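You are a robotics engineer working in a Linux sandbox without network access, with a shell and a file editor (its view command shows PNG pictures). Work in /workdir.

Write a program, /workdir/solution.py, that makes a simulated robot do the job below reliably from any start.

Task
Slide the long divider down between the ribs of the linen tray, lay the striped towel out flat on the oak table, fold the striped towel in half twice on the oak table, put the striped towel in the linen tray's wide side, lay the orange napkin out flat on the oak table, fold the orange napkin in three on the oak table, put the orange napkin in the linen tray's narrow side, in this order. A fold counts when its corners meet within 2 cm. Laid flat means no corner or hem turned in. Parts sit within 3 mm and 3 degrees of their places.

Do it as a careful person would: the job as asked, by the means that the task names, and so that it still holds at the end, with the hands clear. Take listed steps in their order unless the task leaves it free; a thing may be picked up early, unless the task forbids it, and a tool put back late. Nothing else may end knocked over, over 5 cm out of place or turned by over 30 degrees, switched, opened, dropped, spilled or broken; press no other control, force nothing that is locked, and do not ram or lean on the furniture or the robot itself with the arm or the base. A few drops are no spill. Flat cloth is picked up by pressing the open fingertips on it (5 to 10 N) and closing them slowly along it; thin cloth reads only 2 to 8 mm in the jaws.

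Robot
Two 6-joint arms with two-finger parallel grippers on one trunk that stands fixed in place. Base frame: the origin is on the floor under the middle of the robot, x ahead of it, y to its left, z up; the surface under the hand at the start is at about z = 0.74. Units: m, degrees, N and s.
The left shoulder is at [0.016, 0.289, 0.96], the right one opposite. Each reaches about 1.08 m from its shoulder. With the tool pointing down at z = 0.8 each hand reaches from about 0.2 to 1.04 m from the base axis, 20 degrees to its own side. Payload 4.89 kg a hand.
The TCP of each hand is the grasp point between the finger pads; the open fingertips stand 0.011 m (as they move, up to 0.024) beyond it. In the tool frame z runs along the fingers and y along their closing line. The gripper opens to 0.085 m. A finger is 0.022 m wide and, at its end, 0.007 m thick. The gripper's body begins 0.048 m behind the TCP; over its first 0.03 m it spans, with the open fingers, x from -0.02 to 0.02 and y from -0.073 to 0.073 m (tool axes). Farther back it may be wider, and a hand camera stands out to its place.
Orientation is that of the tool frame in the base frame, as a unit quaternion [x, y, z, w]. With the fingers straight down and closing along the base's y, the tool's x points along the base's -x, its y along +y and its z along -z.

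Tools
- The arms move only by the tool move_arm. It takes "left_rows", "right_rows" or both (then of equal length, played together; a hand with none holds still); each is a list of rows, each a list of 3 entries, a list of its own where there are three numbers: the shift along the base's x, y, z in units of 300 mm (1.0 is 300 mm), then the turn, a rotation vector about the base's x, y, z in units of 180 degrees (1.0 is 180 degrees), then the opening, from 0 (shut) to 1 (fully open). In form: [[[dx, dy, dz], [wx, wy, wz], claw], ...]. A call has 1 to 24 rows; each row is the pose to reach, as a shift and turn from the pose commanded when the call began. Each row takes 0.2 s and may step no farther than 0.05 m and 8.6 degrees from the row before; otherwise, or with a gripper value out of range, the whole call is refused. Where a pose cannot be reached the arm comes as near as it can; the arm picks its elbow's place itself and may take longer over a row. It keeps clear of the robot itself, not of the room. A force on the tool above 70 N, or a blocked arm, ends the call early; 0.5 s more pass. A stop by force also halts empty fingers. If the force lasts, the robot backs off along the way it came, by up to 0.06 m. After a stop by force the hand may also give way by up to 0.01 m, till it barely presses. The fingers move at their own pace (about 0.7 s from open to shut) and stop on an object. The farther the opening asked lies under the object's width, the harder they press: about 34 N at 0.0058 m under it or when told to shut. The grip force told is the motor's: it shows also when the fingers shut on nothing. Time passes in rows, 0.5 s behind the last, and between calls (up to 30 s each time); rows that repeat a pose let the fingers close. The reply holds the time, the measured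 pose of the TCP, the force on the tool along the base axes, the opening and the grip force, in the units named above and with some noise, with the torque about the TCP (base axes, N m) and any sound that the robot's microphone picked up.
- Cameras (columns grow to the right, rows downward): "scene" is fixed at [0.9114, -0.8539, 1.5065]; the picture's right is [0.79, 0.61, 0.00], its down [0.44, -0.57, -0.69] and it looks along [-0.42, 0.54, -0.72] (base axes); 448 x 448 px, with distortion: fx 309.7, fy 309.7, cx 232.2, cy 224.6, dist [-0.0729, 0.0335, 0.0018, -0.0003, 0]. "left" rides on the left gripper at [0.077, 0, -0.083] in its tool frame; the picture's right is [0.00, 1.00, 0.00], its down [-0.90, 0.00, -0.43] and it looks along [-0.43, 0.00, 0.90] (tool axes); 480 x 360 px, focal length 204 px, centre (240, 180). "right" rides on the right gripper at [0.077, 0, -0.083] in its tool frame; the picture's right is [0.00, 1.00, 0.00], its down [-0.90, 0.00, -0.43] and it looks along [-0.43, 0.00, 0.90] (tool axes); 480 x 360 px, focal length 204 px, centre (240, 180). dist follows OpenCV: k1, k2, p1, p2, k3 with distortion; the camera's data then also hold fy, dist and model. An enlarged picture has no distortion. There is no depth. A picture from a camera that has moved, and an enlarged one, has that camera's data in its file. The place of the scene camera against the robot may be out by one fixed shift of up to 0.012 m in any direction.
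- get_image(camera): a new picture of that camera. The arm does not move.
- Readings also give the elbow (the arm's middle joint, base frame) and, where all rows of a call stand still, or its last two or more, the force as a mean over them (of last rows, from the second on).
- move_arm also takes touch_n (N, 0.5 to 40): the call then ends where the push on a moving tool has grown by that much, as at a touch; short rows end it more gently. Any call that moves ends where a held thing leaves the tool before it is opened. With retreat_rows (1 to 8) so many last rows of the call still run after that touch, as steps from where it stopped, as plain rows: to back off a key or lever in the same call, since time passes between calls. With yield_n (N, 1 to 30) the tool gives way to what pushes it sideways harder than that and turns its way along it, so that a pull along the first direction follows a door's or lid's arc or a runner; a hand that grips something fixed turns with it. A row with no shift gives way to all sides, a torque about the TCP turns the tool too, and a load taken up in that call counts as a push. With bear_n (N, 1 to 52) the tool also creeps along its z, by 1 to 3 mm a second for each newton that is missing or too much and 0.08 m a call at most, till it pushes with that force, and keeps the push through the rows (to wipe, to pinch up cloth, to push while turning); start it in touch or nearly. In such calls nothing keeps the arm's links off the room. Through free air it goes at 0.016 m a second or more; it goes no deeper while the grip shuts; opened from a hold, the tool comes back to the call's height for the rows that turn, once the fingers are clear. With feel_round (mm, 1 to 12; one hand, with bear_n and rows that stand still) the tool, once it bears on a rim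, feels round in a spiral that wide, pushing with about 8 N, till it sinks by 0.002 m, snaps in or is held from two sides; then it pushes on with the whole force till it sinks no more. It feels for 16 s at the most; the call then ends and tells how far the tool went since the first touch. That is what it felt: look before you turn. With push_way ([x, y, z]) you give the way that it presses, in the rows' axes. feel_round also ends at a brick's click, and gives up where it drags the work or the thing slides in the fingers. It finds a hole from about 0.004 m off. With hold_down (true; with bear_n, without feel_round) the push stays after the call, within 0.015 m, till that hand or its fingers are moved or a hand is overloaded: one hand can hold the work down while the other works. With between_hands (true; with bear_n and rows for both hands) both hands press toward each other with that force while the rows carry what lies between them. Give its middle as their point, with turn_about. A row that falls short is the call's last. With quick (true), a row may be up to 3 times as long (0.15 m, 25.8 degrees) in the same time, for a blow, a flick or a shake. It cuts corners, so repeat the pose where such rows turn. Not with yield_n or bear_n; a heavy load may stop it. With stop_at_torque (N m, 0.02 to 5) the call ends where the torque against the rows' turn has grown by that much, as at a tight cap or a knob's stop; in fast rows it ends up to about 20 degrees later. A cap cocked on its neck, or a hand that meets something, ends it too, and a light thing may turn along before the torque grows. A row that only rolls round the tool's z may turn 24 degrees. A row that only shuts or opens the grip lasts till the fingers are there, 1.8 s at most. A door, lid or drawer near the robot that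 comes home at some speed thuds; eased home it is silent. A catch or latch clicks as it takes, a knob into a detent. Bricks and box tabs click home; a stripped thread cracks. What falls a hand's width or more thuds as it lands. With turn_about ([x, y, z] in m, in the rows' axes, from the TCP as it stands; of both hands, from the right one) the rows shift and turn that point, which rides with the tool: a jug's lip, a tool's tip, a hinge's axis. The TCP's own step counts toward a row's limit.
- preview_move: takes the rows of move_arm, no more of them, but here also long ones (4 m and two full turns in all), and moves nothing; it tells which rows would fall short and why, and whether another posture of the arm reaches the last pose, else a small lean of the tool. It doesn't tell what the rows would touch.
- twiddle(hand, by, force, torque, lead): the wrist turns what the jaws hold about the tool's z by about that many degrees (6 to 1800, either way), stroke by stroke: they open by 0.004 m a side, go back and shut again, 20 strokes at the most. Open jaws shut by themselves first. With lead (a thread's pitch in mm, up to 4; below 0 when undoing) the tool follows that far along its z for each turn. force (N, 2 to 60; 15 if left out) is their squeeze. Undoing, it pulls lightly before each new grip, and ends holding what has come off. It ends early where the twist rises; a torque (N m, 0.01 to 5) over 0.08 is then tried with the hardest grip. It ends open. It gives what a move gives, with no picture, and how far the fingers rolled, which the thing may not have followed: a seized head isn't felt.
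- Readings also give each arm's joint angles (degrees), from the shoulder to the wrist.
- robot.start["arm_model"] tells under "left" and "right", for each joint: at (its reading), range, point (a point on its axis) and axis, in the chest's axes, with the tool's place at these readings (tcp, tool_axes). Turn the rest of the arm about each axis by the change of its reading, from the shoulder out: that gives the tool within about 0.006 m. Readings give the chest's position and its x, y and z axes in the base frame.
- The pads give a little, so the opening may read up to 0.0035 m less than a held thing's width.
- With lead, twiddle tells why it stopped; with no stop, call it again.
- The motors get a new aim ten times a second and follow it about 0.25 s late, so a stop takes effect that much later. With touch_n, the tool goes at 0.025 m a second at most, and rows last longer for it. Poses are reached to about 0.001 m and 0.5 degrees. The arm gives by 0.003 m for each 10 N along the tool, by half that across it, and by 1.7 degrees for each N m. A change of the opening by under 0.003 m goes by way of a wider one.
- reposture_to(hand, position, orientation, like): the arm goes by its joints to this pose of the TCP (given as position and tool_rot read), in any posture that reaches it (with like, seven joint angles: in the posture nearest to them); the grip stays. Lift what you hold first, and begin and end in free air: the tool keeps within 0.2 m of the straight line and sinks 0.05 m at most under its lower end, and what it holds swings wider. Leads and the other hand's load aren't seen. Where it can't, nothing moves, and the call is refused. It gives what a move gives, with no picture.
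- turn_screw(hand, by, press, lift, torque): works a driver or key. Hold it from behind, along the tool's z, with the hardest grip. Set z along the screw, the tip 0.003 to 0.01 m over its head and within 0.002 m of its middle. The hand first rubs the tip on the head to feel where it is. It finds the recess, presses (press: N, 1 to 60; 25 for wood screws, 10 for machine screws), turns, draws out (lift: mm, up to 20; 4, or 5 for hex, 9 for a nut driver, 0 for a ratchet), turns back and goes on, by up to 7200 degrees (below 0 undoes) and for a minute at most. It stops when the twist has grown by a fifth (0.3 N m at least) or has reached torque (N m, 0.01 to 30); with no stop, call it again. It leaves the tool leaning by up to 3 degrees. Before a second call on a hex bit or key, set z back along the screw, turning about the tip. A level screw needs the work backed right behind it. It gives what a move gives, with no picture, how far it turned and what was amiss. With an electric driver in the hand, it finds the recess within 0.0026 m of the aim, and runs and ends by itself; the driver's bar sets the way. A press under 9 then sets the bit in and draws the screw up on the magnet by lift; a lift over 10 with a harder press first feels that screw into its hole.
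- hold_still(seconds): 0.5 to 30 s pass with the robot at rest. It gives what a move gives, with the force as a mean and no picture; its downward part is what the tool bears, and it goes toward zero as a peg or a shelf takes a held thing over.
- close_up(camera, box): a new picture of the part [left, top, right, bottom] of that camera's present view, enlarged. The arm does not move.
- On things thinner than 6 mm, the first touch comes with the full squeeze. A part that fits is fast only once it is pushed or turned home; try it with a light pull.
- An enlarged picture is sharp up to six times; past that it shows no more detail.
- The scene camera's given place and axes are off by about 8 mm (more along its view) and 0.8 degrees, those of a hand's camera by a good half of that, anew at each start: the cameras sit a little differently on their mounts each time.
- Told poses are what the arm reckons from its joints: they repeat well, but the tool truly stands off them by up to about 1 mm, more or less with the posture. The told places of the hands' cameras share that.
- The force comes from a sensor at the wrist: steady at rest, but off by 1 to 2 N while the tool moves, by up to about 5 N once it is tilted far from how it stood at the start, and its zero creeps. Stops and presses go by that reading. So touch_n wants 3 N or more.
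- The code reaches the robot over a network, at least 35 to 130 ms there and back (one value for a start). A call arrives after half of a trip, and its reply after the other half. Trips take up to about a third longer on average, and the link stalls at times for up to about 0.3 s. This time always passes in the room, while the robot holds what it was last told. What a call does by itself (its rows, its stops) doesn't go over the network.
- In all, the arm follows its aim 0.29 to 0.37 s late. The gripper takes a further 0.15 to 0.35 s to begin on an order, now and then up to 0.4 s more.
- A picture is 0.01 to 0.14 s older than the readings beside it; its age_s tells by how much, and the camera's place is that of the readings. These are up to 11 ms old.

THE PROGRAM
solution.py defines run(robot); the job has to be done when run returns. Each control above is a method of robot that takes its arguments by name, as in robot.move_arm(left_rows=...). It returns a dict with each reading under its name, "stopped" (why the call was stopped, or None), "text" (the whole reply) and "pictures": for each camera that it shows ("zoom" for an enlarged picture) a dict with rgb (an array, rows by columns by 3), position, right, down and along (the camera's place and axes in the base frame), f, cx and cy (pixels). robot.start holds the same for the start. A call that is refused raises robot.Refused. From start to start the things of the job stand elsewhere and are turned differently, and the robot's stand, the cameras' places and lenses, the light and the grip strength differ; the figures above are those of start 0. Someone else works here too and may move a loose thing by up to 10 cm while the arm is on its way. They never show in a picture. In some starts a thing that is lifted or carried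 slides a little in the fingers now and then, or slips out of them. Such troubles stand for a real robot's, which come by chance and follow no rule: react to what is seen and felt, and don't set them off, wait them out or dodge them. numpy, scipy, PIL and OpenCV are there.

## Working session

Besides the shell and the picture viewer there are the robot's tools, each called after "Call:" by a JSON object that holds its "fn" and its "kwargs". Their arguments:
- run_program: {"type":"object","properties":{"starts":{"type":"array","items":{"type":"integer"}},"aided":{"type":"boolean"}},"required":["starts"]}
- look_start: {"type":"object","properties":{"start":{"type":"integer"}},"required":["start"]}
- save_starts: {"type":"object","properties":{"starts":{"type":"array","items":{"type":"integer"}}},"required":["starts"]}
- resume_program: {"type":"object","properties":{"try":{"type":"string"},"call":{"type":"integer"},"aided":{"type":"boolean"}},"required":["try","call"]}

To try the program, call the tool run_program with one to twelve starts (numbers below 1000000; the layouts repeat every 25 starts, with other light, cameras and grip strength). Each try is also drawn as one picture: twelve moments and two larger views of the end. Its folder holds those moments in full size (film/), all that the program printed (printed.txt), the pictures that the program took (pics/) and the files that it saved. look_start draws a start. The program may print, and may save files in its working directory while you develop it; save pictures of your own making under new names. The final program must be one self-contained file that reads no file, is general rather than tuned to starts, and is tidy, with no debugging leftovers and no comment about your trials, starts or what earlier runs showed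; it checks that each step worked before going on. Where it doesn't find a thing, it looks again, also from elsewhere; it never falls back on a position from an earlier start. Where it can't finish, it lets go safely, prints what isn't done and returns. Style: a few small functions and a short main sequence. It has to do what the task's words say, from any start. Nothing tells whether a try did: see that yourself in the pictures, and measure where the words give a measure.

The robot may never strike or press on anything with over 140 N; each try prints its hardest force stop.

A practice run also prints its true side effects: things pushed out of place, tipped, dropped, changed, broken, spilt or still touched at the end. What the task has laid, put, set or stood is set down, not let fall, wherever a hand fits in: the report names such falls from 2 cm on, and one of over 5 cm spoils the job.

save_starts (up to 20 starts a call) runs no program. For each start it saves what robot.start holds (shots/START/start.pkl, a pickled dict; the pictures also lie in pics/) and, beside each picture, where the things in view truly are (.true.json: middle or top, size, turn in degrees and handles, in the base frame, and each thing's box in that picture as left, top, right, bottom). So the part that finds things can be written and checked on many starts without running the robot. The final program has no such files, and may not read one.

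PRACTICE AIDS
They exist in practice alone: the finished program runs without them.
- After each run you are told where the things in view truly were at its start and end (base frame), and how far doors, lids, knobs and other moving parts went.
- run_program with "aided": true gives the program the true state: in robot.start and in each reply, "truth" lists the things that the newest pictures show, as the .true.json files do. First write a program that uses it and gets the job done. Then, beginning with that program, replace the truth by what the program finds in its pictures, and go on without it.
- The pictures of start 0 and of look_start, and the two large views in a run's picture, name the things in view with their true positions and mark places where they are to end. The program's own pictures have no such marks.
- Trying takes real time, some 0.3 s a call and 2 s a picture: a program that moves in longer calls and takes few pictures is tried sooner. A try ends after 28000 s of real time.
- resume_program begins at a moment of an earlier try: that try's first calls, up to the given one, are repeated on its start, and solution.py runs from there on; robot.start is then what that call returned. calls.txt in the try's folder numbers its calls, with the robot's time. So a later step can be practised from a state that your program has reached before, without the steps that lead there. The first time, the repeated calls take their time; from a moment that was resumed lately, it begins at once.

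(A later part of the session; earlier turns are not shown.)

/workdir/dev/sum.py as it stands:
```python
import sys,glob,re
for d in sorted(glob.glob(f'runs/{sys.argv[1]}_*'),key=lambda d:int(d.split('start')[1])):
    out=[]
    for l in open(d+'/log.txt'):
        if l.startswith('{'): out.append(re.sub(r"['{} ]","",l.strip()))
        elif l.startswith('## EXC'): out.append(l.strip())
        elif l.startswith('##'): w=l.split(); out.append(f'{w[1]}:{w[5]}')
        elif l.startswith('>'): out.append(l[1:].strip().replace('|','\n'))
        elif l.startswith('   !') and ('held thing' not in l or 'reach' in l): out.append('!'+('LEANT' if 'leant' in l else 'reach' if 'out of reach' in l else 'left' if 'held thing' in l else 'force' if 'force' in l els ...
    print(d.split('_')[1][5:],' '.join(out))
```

Call:
{"fn": "run_program", "kwargs": {"starts": [0,1,2,3,4,5,6,9,11,13,16,23], "aided": true}}

```text
start 0: the program ran to its end; ended at 447 s after 261 calls; force stops 0; side effects: none; picture: runs/043_start0/film.png
truly, at the start (base frame, m): linen tray middle [0.591, 0.185, 0.762], turned -92.0 degrees; long divider middle [0.626, 0.418, 0.777], turned 0.0 degrees; striped towel middle [0.74, -0.418, 0.745], its own corners [[0.664, -0.275, 0.741], [0.654, -0.558, 0.741], [0.855, -0.56, 0.741], [0.835, -0.274, 0.741]], 48% lying open; oak table top [0.58, 0.02, 0.74], turned -90.0 degrees; linen tray's wide side top [0.593, 0.256, 0.745], turned -92.0 degrees; orange napkin middle [0.71, -0.145, 0.748], its own corners [[0.571, -0.144, 0.742], [0.812, -0.228, 0.741], [0.861, -0.111, 0.741], [0.604, -0.048, 0.741]], 45% lying open; linen tray's narrow side top [0.589, 0.084, 0.745], turned -92.0 degrees; divider stand middle [0.626,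 0.418, 0.755], turned 0.0 degrees
truly, at the end (base frame, m): linen tray middle [0.591, 0.185, 0.762], turned -92.0 degrees; long divider middle [0.626, 0.418, 0.777], turned 0.0 degrees; striped towel middle [0.616, 0.264, 0.758], its own corners [[0.728, 0.202, 0.747], [0.719, 0.206, 0.747], [0.72, 0.21, 0.746], [0.704, 0.214, 0.746]], 24% lying open; oak table top [0.58, 0.02, 0.74], turned -90.0 degrees; linen tray's wide side top [0.593, 0.256, 0.745], turned -92.0 degrees; orange napkin middle [0.594, 0.073, 0.752], its own corners [[0.459, 0.071, 0.747], [0.708, 0.014, 0.75], [0.713, 0.106, 0.746], [0.488, 0.142, 0.746]], 34% lying open; linen tray's narrow side top [0.588, 0.084, 0.745], turned -92.0 degrees; divider stand middle [0.626, 0.418, 0.755], turned 0.0 degrees

start 1: the program ran to its end; ended at 394 s after 226 calls; force stops 0; side effects: none; picture: runs/043_start1/film.png
truly, at the start (base frame, m): linen tray middle [0.653, 0.242, 0.762], turned -90.0 degrees; long divider middle [0.711, 0.519, 0.777], turned 11.0 degrees; striped towel middle [0.779, -0.384, 0.745], its own corners [[0.71, -0.237, 0.741], [0.686, -0.52, 0.741], [0.887, -0.532, 0.741], [0.881, -0.245, 0.741]], 48% lying open; oak table top [0.63, 0.07, 0.74], turned -90.0 degrees; linen tray's wide side top [0.653, 0.313, 0.745], turned -90.0 degrees; orange napkin middle [0.841, -0.095, 0.744], its own corners [[0.729, -0.174, 0.741], [0.974, -0.082, 0.741], [0.927, 0.037, 0.741], [0.696, -0.088, 0.741]], 53% lying open; linen tray's narrow side top [0.653, 0.141, 0.745], turned -90.0 degrees; divider stand middle [0.711, 0.519, 0.755], turned 11.0 degrees
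truly, at the end (base frame, m): linen tray middle [0.653, 0.242, 0.762], turned -90.0 degrees; long divider middle [0.711, 0.519, 0.777], turned 11.0 degrees; striped towel middle [0.673, 0.318, 0.753], its own corners [[0.783, 0.252, 0.746], [0.77, 0.258, 0.748], [0.77, 0.254, 0.746], [0.746, 0.257, 0.746]], 26% lying open; oak table top [0.63, 0.07, 0.74], turned -90.0 degrees; linen tray's wide side top [0.653, 0.313, 0.745], turned -90.0 degrees; orange napkin middle [0.681, 0.143, 0.756], its own corners [[0.583, 0.202, 0.747], [0.753, 0.155, 0.746], [0.816, 0.128, 0.747], [0.584, 0.117, 0.746]], 40% lying open; linen tray's narrow side top [0.653, 0.141, 0.745], turned -90.0 degrees

start 2: the program ran to its end; ended at 388 s after 225 calls; force stops 0; side effects: none; picture: runs/043_start2/film.png
truly, at the start (base frame, m): linen tray middle [0.662, 0.382, 0.762], turned -88.0 degrees; long divider middle [0.684, 0.641, 0.777], turned 2.0 degrees; striped towel middle [0.83, -0.22, 0.745], its own corners [[0.747, -0.079, 0.741], [0.749, -0.364, 0.741], [0.952, -0.356, 0.741], [0.918, -0.072, 0.741]], 48% lying open; oak table top [0.63, 0.22, 0.74], turned -90.0 degrees; linen tray's wide side top [0.66, 0.453, 0.745], turned -88.0 degrees; orange napkin middle [0.849, 0.046, 0.744], its own corners [[0.712, 0.045, 0.741], [0.965, -0.018, 0.741], [0.994, 0.108, 0.741], [0.734, 0.134, 0.741]], 52% lying open; linen tray's narrow side top [0.665, 0.281, 0.745], turned -88.0 degrees; divider stand middle [0.684, 0.641, 0.755], turned 2.0 degrees
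truly, at the end (base frame, m): linen tray middle [0.662, 0.382, 0.762], turned -88.0 degrees; long divider middle [0.684, 0.641, 0.777], turned 2.0 degrees; striped towel middle [0.688, 0.457, 0.752], its own corners [[0.804, 0.402, 0.761], [0.805, 0.41, 0.755], [0.803, 0.402, 0.752], [0.771, 0.398, 0.746]], 26% lying open; oak table top [0.63, 0.22, 0.74], turned -90.0 degrees; linen tray's wide side top [0.66, 0.453, 0.745], turned -88.0 degrees; orange napkin middle [0.669, 0.281, 0.752], its own corners [[0.542, 0.229, 0.746], [0.804, 0.248, 0.746], [0.788, 0.34, 0.746], [0.56, 0.309, 0.757]], 35% lying open; linen tray's narrow side top [0.665, 0.281, 0.745], turned -88.0 degrees; teal t-shirt middle [0.439, -0.559, 0.773], its own corners (two of the hem, then the upper outer ends) [[0.484, -0.553, 0.743], [0.443, -0.547, 0.741], [0.392, -0.487, 0.741], [0.458, -0.661, 0.741]], the middle of its top edge [0.385, -0.573, 0.747], 21% lying open; divider stand middle [0.684, 0.641, 0.755], turned 2.0 degrees

start 3: the program ran to its end; ended at 436 s after 227 calls; force stops 0; side effects: none; picture: runs/043_start3/film.png
truly, at the start (base frame, m): linen tray middle [0.657, 0.279, 0.762], turned -91.0 degrees; long divider middle [0.694, 0.562, 0.777], turned 5.0 degrees; striped towel middle [0.84, -0.324, 0.745], its own corners [[0.772, -0.177, 0.741], [0.748, -0.461, 0.741], [0.951, -0.47, 0.741], [0.941, -0.185, 0.741]], 49% lying open; oak table top [0.63, 0.12, 0.74], turned -90.0 degrees; linen tray's wide side top [0.658, 0.35, 0.745], turned -91.0 degrees; orange napkin middle [0.801, -0.022, 0.744], its own corners [[0.676, -0.074, 0.741], [0.933, -0.03, 0.741], [0.906, 0.095, 0.741], [0.658, 0.006, 0.741]], 52% lying open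; linen tray's narrow side top [0.655, 0.178, 0.745], turned -91.0 degrees; divider stand middle [0.694, 0.562, 0.755], turned 5.0 degrees
truly, at the end (base frame, m): linen tray middle [0.657, 0.279, 0.762], turned -91.0 degrees; long divider middle [0.694, 0.562, 0.777], turned 5.0 degrees; striped towel middle [0.677, 0.359, 0.752], its own corners [[0.801, 0.292, 0.749], [0.791, 0.296, 0.746], [0.782, 0.293, 0.746], [0.74, 0.292, 0.746]], 27% lying open; oak table top [0.63, 0.12, 0.74], turned -90.0 degrees; linen tray's wide side top [0.658, 0.35, 0.745], turned -91.0 degrees; orange napkin middle [0.679, 0.168, 0.758], its own corners [[0.536, 0.201, 0.751], [0.778, 0.194, 0.746], [0.811, 0.137, 0.781], [0.546, 0.151, 0.772]], 29% lying open; linen tray's narrow side top [0.655, 0.178, 0.745], turned -91.0 degrees

start 4: the program ran to its end; ended at 400 s after 225 calls; force stops 0; side effects: none; picture: runs/043_start4/film.png
truly, at the start (base frame, m): linen tray middle [0.746, 0.24, 0.762], turned -91.0 degrees; long divider middle [0.795, 0.512, 0.777], turned 10.0 degrees; striped towel middle [0.93, -0.379, 0.745], its own corners [[0.862, -0.232, 0.741], [0.837, -0.514, 0.741], [1.039, -0.526, 0.741], [1.032, -0.241, 0.741]], 48% lying open; oak table top [0.73, 0.07, 0.74], turned -90.0 degrees; linen tray's wide side top [0.747, 0.311, 0.745], turned -91.0 degrees; orange napkin middle [0.899, -0.093, 0.744], its own corners [[0.763, -0.097, 0.741], [1.018, -0.153, 0.741], [1.043, -0.027, 0.741], [0.78, -0.009, 0.741]], 52% lying open; linen tray's narrow side top [0.745, 0.139, 0.745], turned -91.0 degrees
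truly, at the end (base frame, m): linen tray middle [0.746, 0.24, 0.762], turned -91.0 degrees; long divider middle [0.795, 0.512, 0.777], turned 10.0 degrees; striped towel middle [0.776, 0.315, 0.752], its own corners [[0.889, 0.246, 0.752], [0.89, 0.256, 0.747], [0.889, 0.26, 0.746], [0.865, 0.256, 0.746]], 26% lying open; oak table top [0.73, 0.07, 0.74], turned -90.0 degrees; linen tray's wide side top [0.747, 0.311, 0.745], turned -91.0 degrees; orange napkin middle [0.758, 0.134, 0.75], its own corners [[0.623, 0.1, 0.767], [0.88, 0.075, 0.746], [0.894, 0.171, 0.746], [0.624, 0.174, 0.746]], 37% lying open; linen tray's narrow side top [0.745, 0.139, 0.745], turned -91.0 degrees; divider stand middle [0.795, 0.512, 0.755], turned 10.0 degrees

start 5: the program ran to its end; ended at 402 s after 220 calls; force stops 0; side effects: none; picture: runs/043_start5/film.png
truly, at the start (base frame, m): linen tray middle [0.619, 0.294, 0.762], turned -88.0 degrees; long divider middle [0.621, 0.555, 0.777], turned 7.0 degrees; striped towel middle [0.739, -0.323, 0.745], its own corners [[0.673, -0.175, 0.741], [0.64, -0.459, 0.741], [0.848, -0.472, 0.741], [0.842, -0.186, 0.741]], 49% lying open; oak table top [0.58, 0.12, 0.74], turned -90.0 degrees; linen tray's wide side top [0.617, 0.365, 0.745], turned -88.0 degrees; orange napkin middle [0.796, -0.032, 0.744], its own corners [[0.66, -0.022, 0.741], [0.907, -0.104, 0.741], [0.946, 0.018, 0.741], [0.688, 0.065, 0.741]], 52% lying open; linen tray's narrow side top [0.623, 0.193, 0.745], turned -88.0 degrees; divider stand middle [0.621, 0.555, 0.755], turned 7.0 degrees
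truly, at the end (base frame, m): linen tray middle [0.619, 0.294, 0.762], turned -88.0 degrees; long divider middle [0.621, 0.555, 0.777], turned 7.0 degrees; striped towel middle [0.642, 0.365, 0.753], its own corners [[0.752, 0.307, 0.75], [0.755, 0.321, 0.748], [0.753, 0.295, 0.747], [0.741, 0.297, 0.746]], 27% lying open; oak table top [0.58, 0.12, 0.74], turned -90.0 degrees; linen tray's wide side top [0.617, 0.365, 0.745], turned -88.0 degrees; orange napkin middle [0.643, 0.195, 0.748], its own corners [[0.5, 0.14, 0.752], [0.772, 0.151, 0.746], [0.784, 0.257, 0.746], [0.509, 0.233, 0.746]], 41% lying open; linen tray's narrow side top [0.623, 0.193, 0.745], turned -88.0 degrees; divider stand middle [0.621, 0.555, 0.755], turned 7.0 degrees

start 6: the program ran to its end; ended at 452 s after 244 calls; force stops 0; side effects: none; picture: runs/043_start6/film.png
truly, at the start (base frame, m): linen tray middle [0.73, 0.33, 0.762], turned -86.0 degrees; long divider middle [0.768, 0.616, 0.777], turned -11.0 degrees; striped towel middle [0.824, -0.284, 0.745], its own corners [[0.755, -0.138, 0.741], [0.735, -0.422, 0.741], [0.937, -0.428, 0.741], [0.922, -0.143, 0.741]], 49% lying open; oak table top [0.68, 0.17, 0.74], turned -90.0 degrees; linen tray's wide side top [0.725, 0.401, 0.745], turned -86.0 degrees; orange napkin middle [0.839, -0.003, 0.744], its own corners [[0.724, -0.08, 0.741], [0.972, 0.007, 0.741], [0.927, 0.129, 0.741], [0.694, 0.008, 0.741]], 52% lying open; linen tray's narrow side top [0.737, 0.229, 0.745], turned -86.0 degrees
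truly, at the end (base frame, m): linen tray middle [0.73, 0.33, 0.762], turned -86.0 degrees; long divider middle [0.768, 0.616, 0.777], turned -11.0 degrees; striped towel middle [0.747, 0.404, 0.749], its own corners [[0.865, 0.347, 0.751], [0.864, 0.352, 0.748], [0.862, 0.35, 0.747], [0.852, 0.341, 0.746]], 27% lying open; oak table top [0.68, 0.17, 0.74], turned -90.0 degrees; linen tray's wide side top [0.725, 0.401, 0.745], turned -86.0 degrees; orange napkin middle [0.762, 0.236, 0.748], its own corners [[0.616, 0.251, 0.746], [0.891, 0.251, 0.746], [0.904, 0.212, 0.76], [0.637, 0.194, 0.749]], 41% lying open; linen tray's narrow side top [0.737, 0.229, 0.745], turned -86.0 degrees; teal t-shirt middle [0.489, -0.609, 0.773], its own corners (two of the hem, then the upper outer ends) [[0.534, -0.603, 0.743], [0.493, -0.597, 0.741], [0.442, -0.537, 0.741], [0.508, -0.711, 0.741]], the middle of its top edge [0.435, -0.623, 0.747], 21% lying open

start 9: the program ran to its end; ended at 409 s after 229 calls; force stops 0; side effects: none; picture: runs/043_start9/film.png
truly, at the start (base frame, m): linen tray middle [0.712, 0.38, 0.762], turned -92.0 degrees; long divider middle [0.732, 0.618, 0.777], turned 0.0 degrees; striped towel middle [0.886, -0.227, 0.745], its own corners [[0.815, -0.082, 0.741], [0.799, -0.368, 0.741], [1.001, -0.37, 0.741], [0.983, -0.084, 0.741]], 49% lying open; oak table top [0.68, 0.22, 0.74], turned -90.0 degrees; linen tray's wide side top [0.715, 0.451, 0.745], turned -92.0 degrees; orange napkin middle [0.83, 0.066, 0.747], its own corners [[0.714, -0.011, 0.742], [0.962, 0.057, 0.741], [0.935, 0.179, 0.741], [0.689, 0.085, 0.741]], 46% lying open; linen tray's narrow side top [0.708, 0.279, 0.745], turned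 -92.0 degrees
truly, at the end (base frame, m): linen tray middle [0.712, 0.38, 0.762], turned -92.0 degrees; long divider middle [0.732, 0.618, 0.777], turned 0.0 degrees; striped towel middle [0.74, 0.453, 0.749], its own corners [[0.852, 0.386, 0.753], [0.85, 0.387, 0.751], [0.849, 0.39, 0.748], [0.839, 0.382, 0.746]], 27% lying open; oak table top [0.68, 0.22, 0.74], turned -90.0 degrees; linen tray's wide side top [0.715, 0.451, 0.745], turned -92.0 degrees; orange napkin middle [0.735, 0.285, 0.749], its own corners [[0.596, 0.233, 0.746], [0.867, 0.254, 0.759], [0.877, 0.333, 0.749], [0.599, 0.333, 0.746]], 37% lying open; linen tray's narrow side top [0.708, 0.279, 0.745], turned -92.0 degrees; teal t-shirt middle [0.489, -0.559, 0.773], its own corners (two of the hem, then the upper outer ends) [[0.534, -0.553, 0.743], [0.493, -0.547, 0.741], [0.442, -0.487, 0.741], [0.508, -0.661, 0.741]], the middle of its top edge [0.435, -0.573, 0.747], 21% lying open; divider stand middle [0.732, 0.618, 0.755], turned 0.0 degrees

start 11: the program ran to its end; ended at 500 s after 274 calls; force stops 0; side effects: none; picture: runs/043_start11/film.png
truly, at the start (base frame, m): linen tray middle [0.593, 0.337, 0.762], turned -91.0 degrees; long divider middle [0.626, 0.596, 0.777], turned 2.0 degrees; striped towel middle [0.777, -0.282, 0.745], its own corners [[0.708, -0.136, 0.741], [0.687, -0.421, 0.741], [0.89, -0.427, 0.741], [0.875, -0.141, 0.741]], 48% lying open; oak table top [0.58, 0.17, 0.74], turned -90.0 degrees; linen tray's wide side top [0.594, 0.408, 0.745], turned -91.0 degrees; orange napkin middle [0.724, -0.026, 0.744], its own corners [[0.587, -0.043, 0.741], [0.846, -0.077, 0.741], [0.861, 0.052, 0.741], [0.599, 0.048, 0.741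]], 52% lying open; linen tray's narrow side top [0.59, 0.236, 0.745], turned -91.0 degrees
truly, at the end (base frame, m): linen tray middle [0.593, 0.337, 0.762], turned -91.0 degrees; long divider middle [0.626, 0.596, 0.777], turned 2.0 degrees; striped towel middle [0.623, 0.411, 0.749], its own corners [[0.733, 0.338, 0.754], [0.734, 0.342, 0.751], [0.732, 0.349, 0.747], [0.724, 0.344, 0.746]], 27% lying open; oak table top [0.58, 0.17, 0.74], turned -90.0 degrees; linen tray's wide side top [0.594, 0.408, 0.745], turned -91.0 degrees; orange napkin middle [0.608, 0.242, 0.753], its own corners [[0.459, 0.236, 0.746], [0.672, 0.267, 0.745], [0.754, 0.251, 0.762], [0.494, 0.188, 0.755]], 34% lying open; linen tray's narrow side top [0.59, 0.236, 0.745], turned -91.0 degrees; teal t-shirt middle [0.389, -0.609, 0.773], its own corners (two of the hem, then the upper outer ends) [[0.434, -0.603, 0.743], [0.393, -0.597, 0.741], [0.342, -0.537, 0.741], [0.408, -0.711, 0.741]], the middle of its top edge [0.335, -0.623, 0.747], 21% lying open; divider stand middle [0.626, 0.596, 0.755], turned 2.0 degrees

start 13: the program ran to its end; ended at 399 s after 228 calls; force stops 0; side effects: none; picture: runs/043_start13/film.png
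truly, at the start (base frame, m): linen tray middle [0.689, 0.194, 0.762], turned -90.0 degrees; long divider middle [0.675, 0.433, 0.777], turned 3.0 degrees; striped towel middle [0.827, -0.424, 0.745], its own corners [[0.757, -0.278, 0.741], [0.736, -0.561, 0.741], [0.937, -0.571, 0.741], [0.927, -0.284, 0.741]], 49% lying open; oak table top [0.63, 0.02, 0.74], turned -90.0 degrees; linen tray's wide side top [0.689, 0.265, 0.745], turned -90.0 degrees; orange napkin middle [0.853, -0.177, 0.744], its own corners [[0.72, -0.208, 0.741], [0.981, -0.213, 0.741], [0.981, -0.084, 0.741], [0.721, -0.118, 0.741]], 52% lying open; linen tray's narrow side top [0.688, 0.093, 0.745], turned -90.0 degrees; divider stand middle [0.675, 0.433, 0.755], turned 3.0 degrees
truly, at the end (base frame, m): linen tray middle [0.689, 0.194, 0.762], turned -90.0 degrees; long divider middle [0.675, 0.433, 0.777], turned 3.0 degrees; striped towel middle [0.716, 0.268, 0.749], its own corners [[0.828, 0.199, 0.754], [0.829, 0.206, 0.749], [0.83, 0.214, 0.747], [0.822, 0.206, 0.746]], 28% lying open; oak table top [0.63, 0.02, 0.74], turned -90.0 degrees; linen tray's wide side top [0.689, 0.265, 0.745], turned -90.0 degrees; orange napkin middle [0.713, 0.095, 0.75], its own corners [[0.564, 0.057, 0.746], [0.836, 0.038, 0.746], [0.854, 0.144, 0.746], [0.578, 0.12, 0.746]], 38% lying open; linen tray's narrow side top [0.688, 0.093, 0.745], turned -90.0 degrees; divider stand middle [0.675, 0.433, 0.755], turned 3.0 degrees

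start 16: the program ran to its end; ended at 465 s after 257 calls; force stops 0; side effects: none; picture: runs/043_start16/film.png
truly, at the start (base frame, m): linen tray middle [0.608, 0.237, 0.762], turned -93.0 degrees; long divider middle [0.651, 0.505, 0.777], turned 7.0 degrees; striped towel middle [0.69, -0.384, 0.745], its own corners [[0.62, -0.238, 0.741], [0.598, -0.521, 0.741], [0.799, -0.53, 0.741], [0.79, -0.244, 0.741]], 48% lying open; oak table top [0.58, 0.07, 0.74], turned -90.0 degrees; linen tray's wide side top [0.611, 0.308, 0.745], turned -93.0 degrees; orange napkin middle [0.72, -0.139, 0.744], its own corners [[0.59, -0.184, 0.741], [0.851, -0.162, 0.741], [0.839, -0.035, 0.741], [0.583, -0.091, 0.741]], 52% lying open; linen tray's narrow side top [0.604, 0.136, 0.745], turned -93.0 degrees; folded yellow t-shirt middle [0.665, -0.704, 0.771], turned -89.0 degrees; folded yellow t-shirt middle [0.675, -0.7, 0.75], turned -91.0 degrees
truly, at the end (base frame, m): linen tray middle [0.608, 0.237, 0.762], turned -93.0 degrees; long divider middle [0.651, 0.505, 0.777], turned 7.0 degrees; striped towel middle [0.627, 0.314, 0.752], its own corners [[0.739, 0.236, 0.75], [0.735, 0.243, 0.747], [0.73, 0.252, 0.746], [0.69, 0.248, 0.746]], 26% lying open; oak table top [0.58, 0.07, 0.74], turned -90.0 degrees; linen tray's wide side top [0.611, 0.308, 0.745], turned -93.0 degrees; orange napkin middle [0.617, 0.145, 0.755], its own corners [[0.483, 0.187, 0.746], [0.681, 0.213, 0.746], [0.769, 0.135, 0.748], [0.506, 0.103, 0.747]], 32% lying open; linen tray's narrow side top [0.604, 0.136, 0.745], turned -93.0 degrees; divider stand middle [0.651, 0.505, 0.755], turned 7.0 degrees

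start 23: the program ran to its end; ended at 495 s after 271 calls; force stops 0; side effects: none; picture: runs/043_start23/film.png
truly, at the start (base frame, m): linen tray middle [0.633, 0.339, 0.762], turned -91.0 degrees; long divider middle [0.652, 0.614, 0.777], turned 1.0 degrees; striped towel middle [0.736, -0.271, 0.745], its own corners [[0.659, -0.129, 0.741], [0.651, -0.412, 0.741], [0.853, -0.412, 0.741], [0.83, -0.127, 0.741]], 48% lying open; oak table top [0.58, 0.17, 0.74], turned -90.0 degrees; linen tray's wide side top [0.633, 0.41, 0.745], turned -91.0 degrees; orange napkin middle [0.793, -0.007, 0.744], its own corners [[0.672, -0.077, 0.742], [0.926, -0.009, 0.741], [0.893, 0.116, 0.741], [0.649, 0.017, 0.741]], 53% lying open; linen tray's narrow side top [0.631, 0.238, 0.745], turned -91.0 degrees; divider stand middle [0.652, 0.614, 0.755], turned 1.0 degrees
truly, at the end (base frame, m): linen tray middle [0.633, 0.339, 0.762], turned -91.0 degrees; long divider middle [0.652, 0.614, 0.777], turned 1.0 degrees; striped towel middle [0.651, 0.415, 0.749], its own corners [[0.766, 0.348, 0.752], [0.762, 0.35, 0.749], [0.758, 0.351, 0.747], [0.749, 0.345, 0.746]], 27% lying open; oak table top [0.58, 0.17, 0.74], turned -90.0 degrees; linen tray's wide side top [0.633, 0.41, 0.745], turned -91.0 degrees; orange napkin middle [0.654, 0.231, 0.75], its own corners [[0.513, 0.204, 0.751], [0.786, 0.237, 0.746], [0.79, 0.205, 0.747], [0.519, 0.214, 0.754]], 43% lying open; linen tray's narrow side top [0.631, 0.238, 0.745], turned -91.0 degrees; teal t-shirt middle [0.389, -0.609, 0.773], its own corners (two of the hem, then the upper outer ends) [[0.434, -0.603, 0.743], [0.393, -0.597, 0.741], [0.342, -0.537, 0.741], [0.408, -0.711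, 0.741]], the middle of its top edge [0.335, -0.623, 0.747], 21% lying open
```

```bash
cd /workdir; python3 dev/sum.py 043 | sed -E 's/ (towed|c|ntowed|np|flat|spun|apex|down):[0-9.]+//g'
```

```text
0 k:0,arc:0.055,two:0,gap:0.04,wipe:0 !reach !reach p:0.9 !reach p:0.97 !reach p:1.0 l2.3/33 r2.3/33 fold1:0.53 E1[-3,-5,3,-7] Eo[0,6,0,8][145,453,145,443] B l2.3/34 fold2:0.27 E2[13,7,7,4,8,4] Eo[0,8,7,14][149,223,141,211] B l4.3/34 tray:0.24 E3[24,-12,15,-8,16,-4] 
 !reach p:1.0 l1.7/34 r1.7/33 !reach !reach z:0.36 z:0.36 Ez[40,28,0,1][269,88,273,85] H[47,259,102,274] Eo[31,30,0,18][272,85,279,82] B l2.3/34 tray:0.34 E3[15,18,14,0][91,267,81,242] H[77,255,92,228]
1 k:1,arc:0.09,two:1,gap:0.04,wipe:0 p:0.91 p:1.0 l2.5/29 r1.9/35 fold1:0.53 E1[-1,-8,3,-9] Eo[0,5,0,9][128,454,147,443] B l2.5/35 fold2:0.27 E2[21,15,13,13,9,2] Eo[18,12,0,8][148,211,146,210] B l3.7/34 tray:0.26 E3[37,-5,24,1,24,-3] 
 p:0.99 l1.5/20 r1.5/33 z1:0.61 l0.0/15 r0.0/14 z:0.66 z:0.66 Ez[66,93,0,0][186,277,167,256] H[122,239,93,277] Eo[66,92,0,0][270,167,251,189] B l1.5/35 tray:0.4 E3[63,69,0,37][256,66,264,100] H[85,176,69,232]
2 k:2,arc:0.15,two:0,gap:0.055,wipe:0 p:0.92 p:1.0 l2.3/20 r2.3/18 fold1:0.53 E1[-3,-7,3,-8] Eo[0,6,0,8][146,455,146,445] B l2.7/20 fold2:0.27 E2[14,7,7,3,7,4] Eo[0,9,8,16][149,221,142,211] B l5.3/13 tray:0.26 E3[33,4,34,12,32,4] 
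 p:1.0 l7.6/15 r2.3/19 z:0.41 z:0.41 Ez[0,0,0,0][98,267,106,271] H[98,267,106,271] Eo[0,0,0,0][99,268,122,266] B l2.7/19 tray:0.35 E3[0,0,4,0][234,83,263,96] H[82,263,93,230]
3 k:3,arc:0.055,two:1,gap:0.055,wipe:0 p:0.91 p:1.0 l2.8/14 r2.5/11 fold1:0.53 E1[0,-9,4,-9] Eo[0,7,0,10][145,456,145,447] B l2.5/33 fold2:0.27 E2[20,5,14,6,10,4] Eo[0,6,10,21][150,224,143,216] B l4.5/25 tray:0.27 E3[61,0,51,4,42,1] 
 p:1.0 l2.0/30 r2.0/12 z1:0.56 l2.0/28 r7.6/23 z:0.35 z:0.35 Ez[0,0,28,0][66,232,111,270] H[61,270,100,210] Eo[0,0,26,0][61,231,113,269] B l3.6/21 tray:0.29 E3[31,29,0,0][78,266,59,252] H[51,242,66,265]
4 k:4,arc:0.09,two:0,gap:0.04,wipe:0 p:0.9 p:1.0 l2.4/34 r2.0/35 fold1:0.53 E1[-1,-7,4,-8] Eo[0,7,0,9][147,456,145,445] B l2.4/34 fold2:0.27 E2[16,5,10,4,9,3] Eo[0,5,6,15][149,222,144,209] B l4.0/34 tray:0.26 E3[24,-10,25,0,24,4] 
 p:1.0 l1.6/32 r7.2/4 !reach !reach z:0.38 z:0.38 Ez[0,28,0,0][287,88,274,80] H[78,266,108,274] Eo[0,28,0,6][82,288,88,271] B l2.4/35 tray:0.37 E3[0,0,0,0][77,259,97,270] H[74,258,97,270]
5 k:8,arc:0.15,two:0,gap:0.04,wipe:1 p:0.91 p:1.0 l2.4/29 r2.4/27 fold1:0.53 E1[-2,-5,4,-9] Eo[0,5,0,10][145,454,145,446] B l2.4/33 fold2:0.27 E2[14,7,6,4,9,4] Eo[0,9,6,16][149,221,141,210] B l4.5/6 tray:0.27 E3[11,10,14,24,12,-2] 
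 p:1.0 l2.1/32 r2.1/25 z:0.43 z:0.43 Ez[0,0,0,0][272,112,271,88] H[87,272,112,271] Eo[0,0,0,0][91,274,113,270] B l2.4/34 tray:0.41 E3[0,26,0,0][276,94,292,87] H[93,272,107,276]
6 k:9,arc:0.055,two:1,gap:0.04,wipe:1 p:0.91 p:1.0 l2.8/29 r2.5/28 fold1:0.53 E1[-1,-8,3,-9] Eo[0,6,0,9][129,455,146,444] B l2.5/28 fold2:0.27 E2[21,15,15,13,9,3] Eo[0,6,16,25][149,224,135,211] B l3.9/28 tray:0.27 E3[13,6,12,11,10,9] 
 p:1.0 l2.0/28 r5.3/3 z1:0.7 l1.7/28 r2.0/28 z:0.38 z:0.38 Ez[0,35,18,17][66,273,102,284] H[64,266,57,265] Eo[0,36,17,16][67,274,102,280] B l2.8/17 tray:0.41 E3[34,48,30,17][271,96,271,114] H[61,275,41,268]
9 k:10,arc:0.09,two:0,gap:0.055,wipe:1 p:0.91 p:1.0 l2.4/44 r1.9/44 fold1:0.53 E1[-2,-7,3,-10] Eo[0,6,0,11][145,455,145,445] B l2.4/44 fold2:0.27 E2[18,7,11,5,10,4] Eo[0,8,9,18][149,223,142,210] B l4.1/34 tray:0.27 E3[13,4,11,5,10,8] 
 p:1.0 l6.5/11 r7.9/36 z:0.39 z:0.39 Ez[0,19,0,0][95,280,88,272] H[93,262,97,272] Eo[0,15,0,0][98,283,86,270] B l2.9/44 tray:0.37 E3[0,12,0,0][278,100,279,88] H[100,272,80,278]
11 k:11,arc:0.15,two:1,gap:0.055,wipe:1 p:0.92 p:0.92 p:1.0 p:1.0 l2.2/35 r2.2/36 fold1:0.53 E1[-2,-5,3,-6] Eo[0,4,0,6][145,452,146,444] B l2.2/35 fold2:0.27 E2[21,4,16,3,7,2] Eo[0,4,13,21][150,224,144,218] B l4.1/35 tray:0.27 E3[9,-6,10,-2,8,5] 
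 p:1.0 l6.3/11 r8.1/18 z1:0.63 l2.2/35 r5.9/4 z:0.41 z:0.41 Ez[0,0,0,8][100,277,124,254] H[105,254,124,270] !reach Eo[0,0,0,7][105,275,121,263] B l2.2/35 tray:0.34 E3[16,83,0,12][283,63,279,65] H[59,215,84,268]
13 k:6,arc:0.055,two:0,gap:0.055,wipe:1 p:0.91 p:1.0 l2.3/34 r2.3/34 fold1:0.53 E1[-1,-7,4,-9] Eo[0,7,0,9][146,456,146,447] B l2.3/33 fold2:0.27 E2[16,6,10,5,9,3] Eo[0,6,8,17][149,223,143,210] B l4.0/32 tray:0.28 E3[6,-7,7,0,8,8] 
 p:1.0 l4.8/4 r8.5/15 z:0.38 z:0.38 Ez[0,0,0,9][270,110,267,79] H[69,270,110,269] Eo[0,0,0,14][83,268,113,267] B l2.9/17 tray:0.38 E3[0,0,0,20][277,84,273,108] H[65,273,108,277]
16 k:5,arc:0.15,two:1,gap:0.04,wipe:0 p:0.91 p:0.99 p:1.0 l2.3/34 r2.3/34 fold1:0.53 E1[-3,-4,1,-7] Eo[0,6,0,6][143,454,147,447] B l2.3/34 fold2:0.27 E2[12,6,5,2,6,1] Eo[0,9,8,14][150,221,141,211] B l3.6/34 tray:0.26 E3[49,-12,45,-5,40,4] 
 p:1.0 l2.1/35 r1.6/34 z1:0.58 l2.3/34 r2.1/35 z:0.5 z:0.5 Ez[0,56,0,10][239,134,266,89] H[85,211,126,229] Eo[0,57,0,9][93,238,127,281] B l2.3/34 tray:0.32 E3[0,57,0,9][254,88,273,72] H[87,200,118,265]
23 k:7,arc:0.09,two:1,gap:0.055,wipe:1 p:0.92 p:1.0 l2.4/21 r2.4/22 fold1:0.53 E1[0,-5,3,-9] Eo[0,4,0,9][144,451,146,441] B l2.7/21 fold2:0.27 E2[26,10,21,6,9,3] Eo[0,7,19,27][151,221,144,215] B l4.5/21 tray:0.27 E3[17,3,13,5,9,6] 
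 p:0.99 p:1.0 l4.8/4 r3.9/3 z1:0.68 l3.6/2 r2.1/21 z:0.38 z:0.38 Ez[24,42,0,24][102,275,84,269] H[16,254,77,269] Eo[24,40,0,22][99,269,84,271] B l2.7/16 tray:0.43 E3[17,55,35,25][101,266,121,274] H[12,275,32,271]
```

```bash
cd /workdir && ls && ls dev && cat dev/m1.py && cat dev/c1.py
```

```text
dev
pics
runs
shots
solution.py
start0
at.sh
b.sh
base.py
c1.py
cloth1.py
cloth2.py
cloth3.py
crop.py
dbg.py
e.py
e1.py
e10.py
e11.py
e12.py
e13.py
e2.py
e20.py
e25.py
e26.py
e28.py
e3.py
e33.py
e38.py
e39.py
e4.py
e42.py
e5.py
e6.py
e7.py
e8.py
e9.py
lay.py
m1.py
mont.py
sum.py
import numpy as np
import cv2
from scipy.spatial.transform import Rotation as Rot

X, Y, UP = np.eye(3)
HANDS = ("left", "right")
SHOULDER = {"left": np.array([0.06, 0.42, 0.96]), "right": np.array([0.06, -0.42, 0.96])}
TABLE = 0.74
TIP = 0.024
OPEN = 0.085
WRIST = 0.266

def unit(v): return np.asarray(v, float) / np.linalg.norm(v)
def heading(v): return np.degrees(np.arctan2(v[1], v[0]))
def at(p, z=0.0): return np.array([p[0], p[1], TABLE + z])
def flat(v): return unit([v[0], v[1], 0])
def turn(axis, a): return Rot.from_rotvec(axis * np.radians(a))
def way(a): return turn(UP, a).apply(X)
def tool(yaw=0.0, pitch=0.0): return turn(UP, yaw) * turn(Y, 180 - pitch)

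class Arms:
    def __init__(s, robot):
        s.robot, s.last, s.aim = robot, robot.start, {}
        for h in HANDS: s.settle(h, 0.0 if s.last[h + "_gripper_force"] > 5 else min(s.width(h), OPEN))
    def settle(s, h, gap):
        r = Rot.from_quat(s.last[h + "_tool_rot"])
        s.aim[h] = (np.array(s.last[h + "_position"]) + r.apply(UP * TIP), r, gap)
    def width(s, h): return s.last[h + "_gripper_width"]
    def force(s, h): return np.array(s.last[h + "_contact_force"])
    def path(s, ways, step, rows):
        now, path = {h: s.aim[h] for h in ways[0]}, []
        for w in ways:
            goal = {h: [b if a is None else a for a, b in zip((*w[h], None, None), now[h])] for h in now}
            spin = {h: (goal[h][1] * now[h][1].inv()).as_rotvec() for h in now}
            n = max(max(np.linalg.norm(goal[h][0] - now[h][0]) / step, np.linalg.norm(spin[h]) / 0.14, rows) for h in now)
            for t in np.linspace(0, 1, int(np.ceil(n)) + 1)[1:]:
                path.append({h: (p + t * (goal[h][0] - p), Rot.from_rotvec(t * spin[h]) * r, g + t * (goal[h][2] - g)) for h, (p, r, g) in now.items()})
            now = path[-1]
        return path
    def row(s, h, pose):
        (p0, r0, _), (p, r, gap) = s.aim[h], pose
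        shift = p - p0 - (r.apply(UP) - r0.apply(UP)) * TIP
        return [(shift / 0.3).tolist(), ((r * r0.inv()).as_rotvec() / np.pi).tolist(), float(np.clip(gap / OPEN, 0, 1))]
    def go(s, *ways, step=0.045, rows=1, hold=0, **kw):
        path = s.path(ways, step, rows); path += path[-1:] * hold
        while path:
            part = path[:24]
            s.last = s.robot.move_arm(**{h + "_rows": [s.row(h, w[h]) for w in part] for h in part[0]}, **kw)
            stop = s.last["stopped"] or ("short" if "out of reach" in s.last["text"] else None)
            note(s)
            if not stop:
                s.aim.update(part[-1]); path = path[24:]
                continue
            for h in part[0]: s.settle(h, s.aim[h][2])
            if "left the tool" not in s.last["text"]: return stop
            k = min(range(len(part)), key=lambda k: sum(np.linalg.norm(part[k][h][0] - s.aim[h][0]) for h in part[0]) - 1e-4 * k)
            path = s.path(path[min(k + 1, len(path) - 1):], 0.045, 1)
    def shift(s, hands, d, gap=None, **kw):
        return s.go({h: (s.aim[h][0] + d, None, gap) for h in hands}, **kw)

def stretch(h, p, r):
    w = p - r.apply(UP * WRIST) - SHOULDER[h]
    return np.hypot(np.sqrt(max(w[:2] @ w[:2] - 0.134 ** 2, 0)) - 0.1, w[2])
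def leaned(h, p, r):
    axis = np.cross(UP, flat(p - SHOULDER[h]))
    for a in sorted(range(-40, 41, 2), key=abs):
        q = turn(axis, a) * r
        if stretch(h, p, q) < 0.79 and np.linalg.norm((p - q.apply(UP * WRIST) - SHOULDER[h])[:2]) > 0.335: return q
    return r
def loose(g): return {h: (p, leaned(h, p, r)) for h, (p, r) in g.items()}
def pair(p, q, lean=(4, 4)):
    if (p - q) @ way(62) < 0: p, q = q, p
    return loose({"left": (p, tool(heading(q - p), lean[0])), "right": (q, tool(heading(p - q), lean[1]))})
def touching(p, r, gap):
    x, y, z = np.abs(r.as_matrix()[2])
    return p + UP * (0.011 * x + (gap / 2 + 0.007) * y - 0.0125 * (gap / OPEN) ** 3.5 * z)
def above(g, z, gap):
    return {h: (touching(p, r, gap) + UP * z, r, gap) for h, (p, r) in g.items()}
def press(b, g, gap, force=9.0, high=0.07):
    b.go(above(g, high, gap), above(g, 0.025, gap))
    zero = {h: b.force(h)[2] for h in g}
    b.go(*(above(g, z, gap) for z in (0.007, 0.004, 0.002, 0.001, 0.0, -0.001)))
    for k in range(5):
        lack = {h: force - b.force(h)[2] + zero[h] for h in g}
        if max(map(abs, lack.values())) < 0.2 * force: break
        b.go({h: (b.aim[h][0] - UP * 0.0003 * lack[h],) for h in g}, step=0.001)
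    return k
def side(c, u):
    i = max(range(4), key=lambda i: flat((c[i] + c[i - 1]) - (c[i - 2] + c[i - 3])) @ u)
    return c[i], c[i - 1], c[i - 3], c[i - 2]
def inset(c, u, s, e, **kw):
    p, q, P, Q = side(c, u); v = flat(p - q)
    return pair(at(p + flat(P - p) * s - v * e), at(q + flat(Q - q) * s + v * e), **kw)
def drag(b, g, *goals, gap=0.012, **kw):
    press(b, g, gap, 8); sink = {h: b.aim[h][0] - touching(*g[h], gap) for h in g}
    b.go(*({h: (touching(p, r, gap) + sink[h], r) for h, (p, r) in goal.items()} for goal in goals), step=0.035, **kw)
    b.shift(g, UP * 0.09)
def one(h, p, yaw): return loose({h: (at(p), tool(yaw))})
def frame(g):
    mid = np.mean([p for p, r in g.values()], 0); line0 = heading(g["left"][0] - g["right"][0]); span = np.linalg.norm(g["left"][0] - g["right"][0])
    def pose(c, z, line=line0, roll=0, lean=(6, 6)):
        v = way(line); R = turn(v, roll)
        return loose({"left": (at(c + v * span / 2, z), R * tool(line - 180, lean[0])), "right": (at(c - v * span / 2, z), R * tool(line, lean[1]))})
    return mid, line0, pose
def release(b, g, gap=0.03, shift=0):
    b.shift(g, 0, gap)
    b.go({h: (b.aim[h][0] + UP * 0.03 + shift,) for h in g}, {h: (b.aim[h][0] + UP * 0.11 + shift,) for h in g}, step=0.03)
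def errs(b, N, tag, u, pairs):
    c = own(N); v = np.cross(UP, u) if u[2] == 0 else flat(b.aim["left"][0] - b.aim["right"][0])
    log(">", tag + mm(np.array([((c[i] - c[j]) @ u, (c[i] - c[j]) @ v) for i, j in pairs]).ravel()))
ONE, ALL = ((3, 0), (2, 1)), ((3, 0), (1, 0), (2, 0))
def tray_view(b, N, goal):
    r = tool(0, -5)
    b.go({"left": (at(goal, 0.34) + r.apply([-0.077, 0, 0.107]), r, OPEN), "right": (at([0.45, -0.25], 0.24), tool(30))}); snap(b, "left", "tray"); report(b, N, "tray")
def pinch(b, g, gap, force=8, pace=0.006):
    press(b, g, gap, force)
    b.shift(g, 0, 0.0, rows=int(gap / pace), bear_n=force)
    log(">", grips(b, g))
    for h in g: b.settle(h, 0.0)
    b.shift(g, UP * 0.005, 0.0, hold=1)
def pull(b, N, u, x):
    g = inset(outline(N), u, 0.018, 0.03); span = np.linalg.norm(g["left"][0] - g["right"][0]); m = at([x, own(N)[:, 1].mean()]) - u * 0.018
    drag(b, g, pair(m + Y * span / 2, m - Y * span / 2))
def rolled(d, roll, s=1): return turn(np.cross(d, UP), roll) * tool(heading(d) + 90 * s)
def lay(b, g, free, end, line, roll=40):
    mid, line0, pose = frame(g); u = way(line - 90); p = end - u * (free + 0.05)
    b.go(pose(mid, 0.012), pose(mid, free * 0.6), pose(mid, free + 0.02), pose((mid + p) / 2, free + 0.04, (line + line0) / 2), pose(p, free + 0.035, line), step=0.03, hold=5)
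    b.go(pose(p + u * 0.01, free + 0.02, line), pose(p + u * 0.09, free - 0.02, line, roll / 2), pose(end - u * 0.02, 0.035, line, roll), pose(end, 0.012, line, roll), step=0.02)
    b.shift(g, turn(way(line), roll).apply(-u) * 0.012, 0.03, rows=3); b.shift(g, u * 0.035 + UP * 0.012, step=0.015); b.shift(g, UP * 0.09)
    return u
def drop(b, h, d):
    n = b.aim[h][1].apply(Y); n = n * np.sign(n[2])
    b.shift([h], n * 0.011, 0.026, rows=3, hold=2); b.shift([h], d * 0.04 + UP * 0.007, step=0.012); b.shift([h], UP * 0.09)
def bite(b, h, p, d, s, wide=0.08, to=0.046, roll=45, gap=0.06, depth=0.030, back=0.045):
    o = HANDS[h == "left"]; g = {o: (at(p + d * back), tool(heading(-d), 22))}
    r = rolled(d, roll, s); z = touching(at(p), r, gap)[2] - TABLE + 0.001
    b.go({h: (at(p - d * 0.06, z + 0.07), r, gap)})
    press(b, g, wide, 8); b.shift(g, 0, to, rows=int((wide - to) / 0.005), hold=2, bear_n=8); b.settle(o, to)
    b.go({h: (at(p - d * 0.015, z + 0.01),)}); snap(b, h, "tun"); b.go({h: (at(p + d * 0.003, z),)}, {h: (at(p + d * depth, z),)}, step=0.01)
    b.shift([h], 0, 0.0, rows=5, hold=4)
    b.go({o: (b.aim[o][0] + UP * 0.012, None, to + 0.015)}, {o: (b.aim[o][0] + UP * 0.06 + d * 0.04,)}, {o: (b.aim[o][0] + UP * 0.14 + d * 0.15,)}, step=0.03); log("> B", grips(b, [h])); snap(b, h, "free")
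def tow(b, h, p, a, stops, gap=0.07, tail=0.12, off=0, pitch=0):
    g, q = [{h: (p, tool(a + off, pitch))}], p - way(a) * tail
    for s in stops:
        for p in np.linspace(p, s, int(np.linalg.norm(s - p) / 0.033) + 2)[1:]:
            d = flat(p - q); q = p - d * tail; g.append({h: (p, tool(heading(d) + off, pitch))})
    drag(b, *g, gap=gap)
def jaw(p, z, d, roll, s, gap):
    r = rolled(d, roll, s); n = turn(np.cross(d, UP), roll).apply(d)
    return at(p, z) + n * gap / 2 + r.apply(UP) * 0.0125 * (gap / OPEN) ** 3.5, r, gap
def edge_bite(b, e, roll):
    def J(y, z, gap=0.07): return {"left": jaw(e - Y * y, z, -Y, roll, 1, gap)}
    b.go(J(-0.06, 0.08), J(-0.05, -0.028)); b.go(J(-0.005, -0.028), step=0.015); snap(b, "left", "e1")
    b.go(J(-0.004, -0.003), J(-0.001, 0.005), step=0.008)
    b.go(J(0.003, 0.022, 0), rows=9, hold=5); snap(b, "left", "e3"); log("> B", grips(b, ["left"]))
def sweep(b, h, p, d, s, steps, **kw):
    b.go(*({h: (at(p + d * x, z), rolled(d, roll, s))} for x, z, roll in steps), **kw)
```

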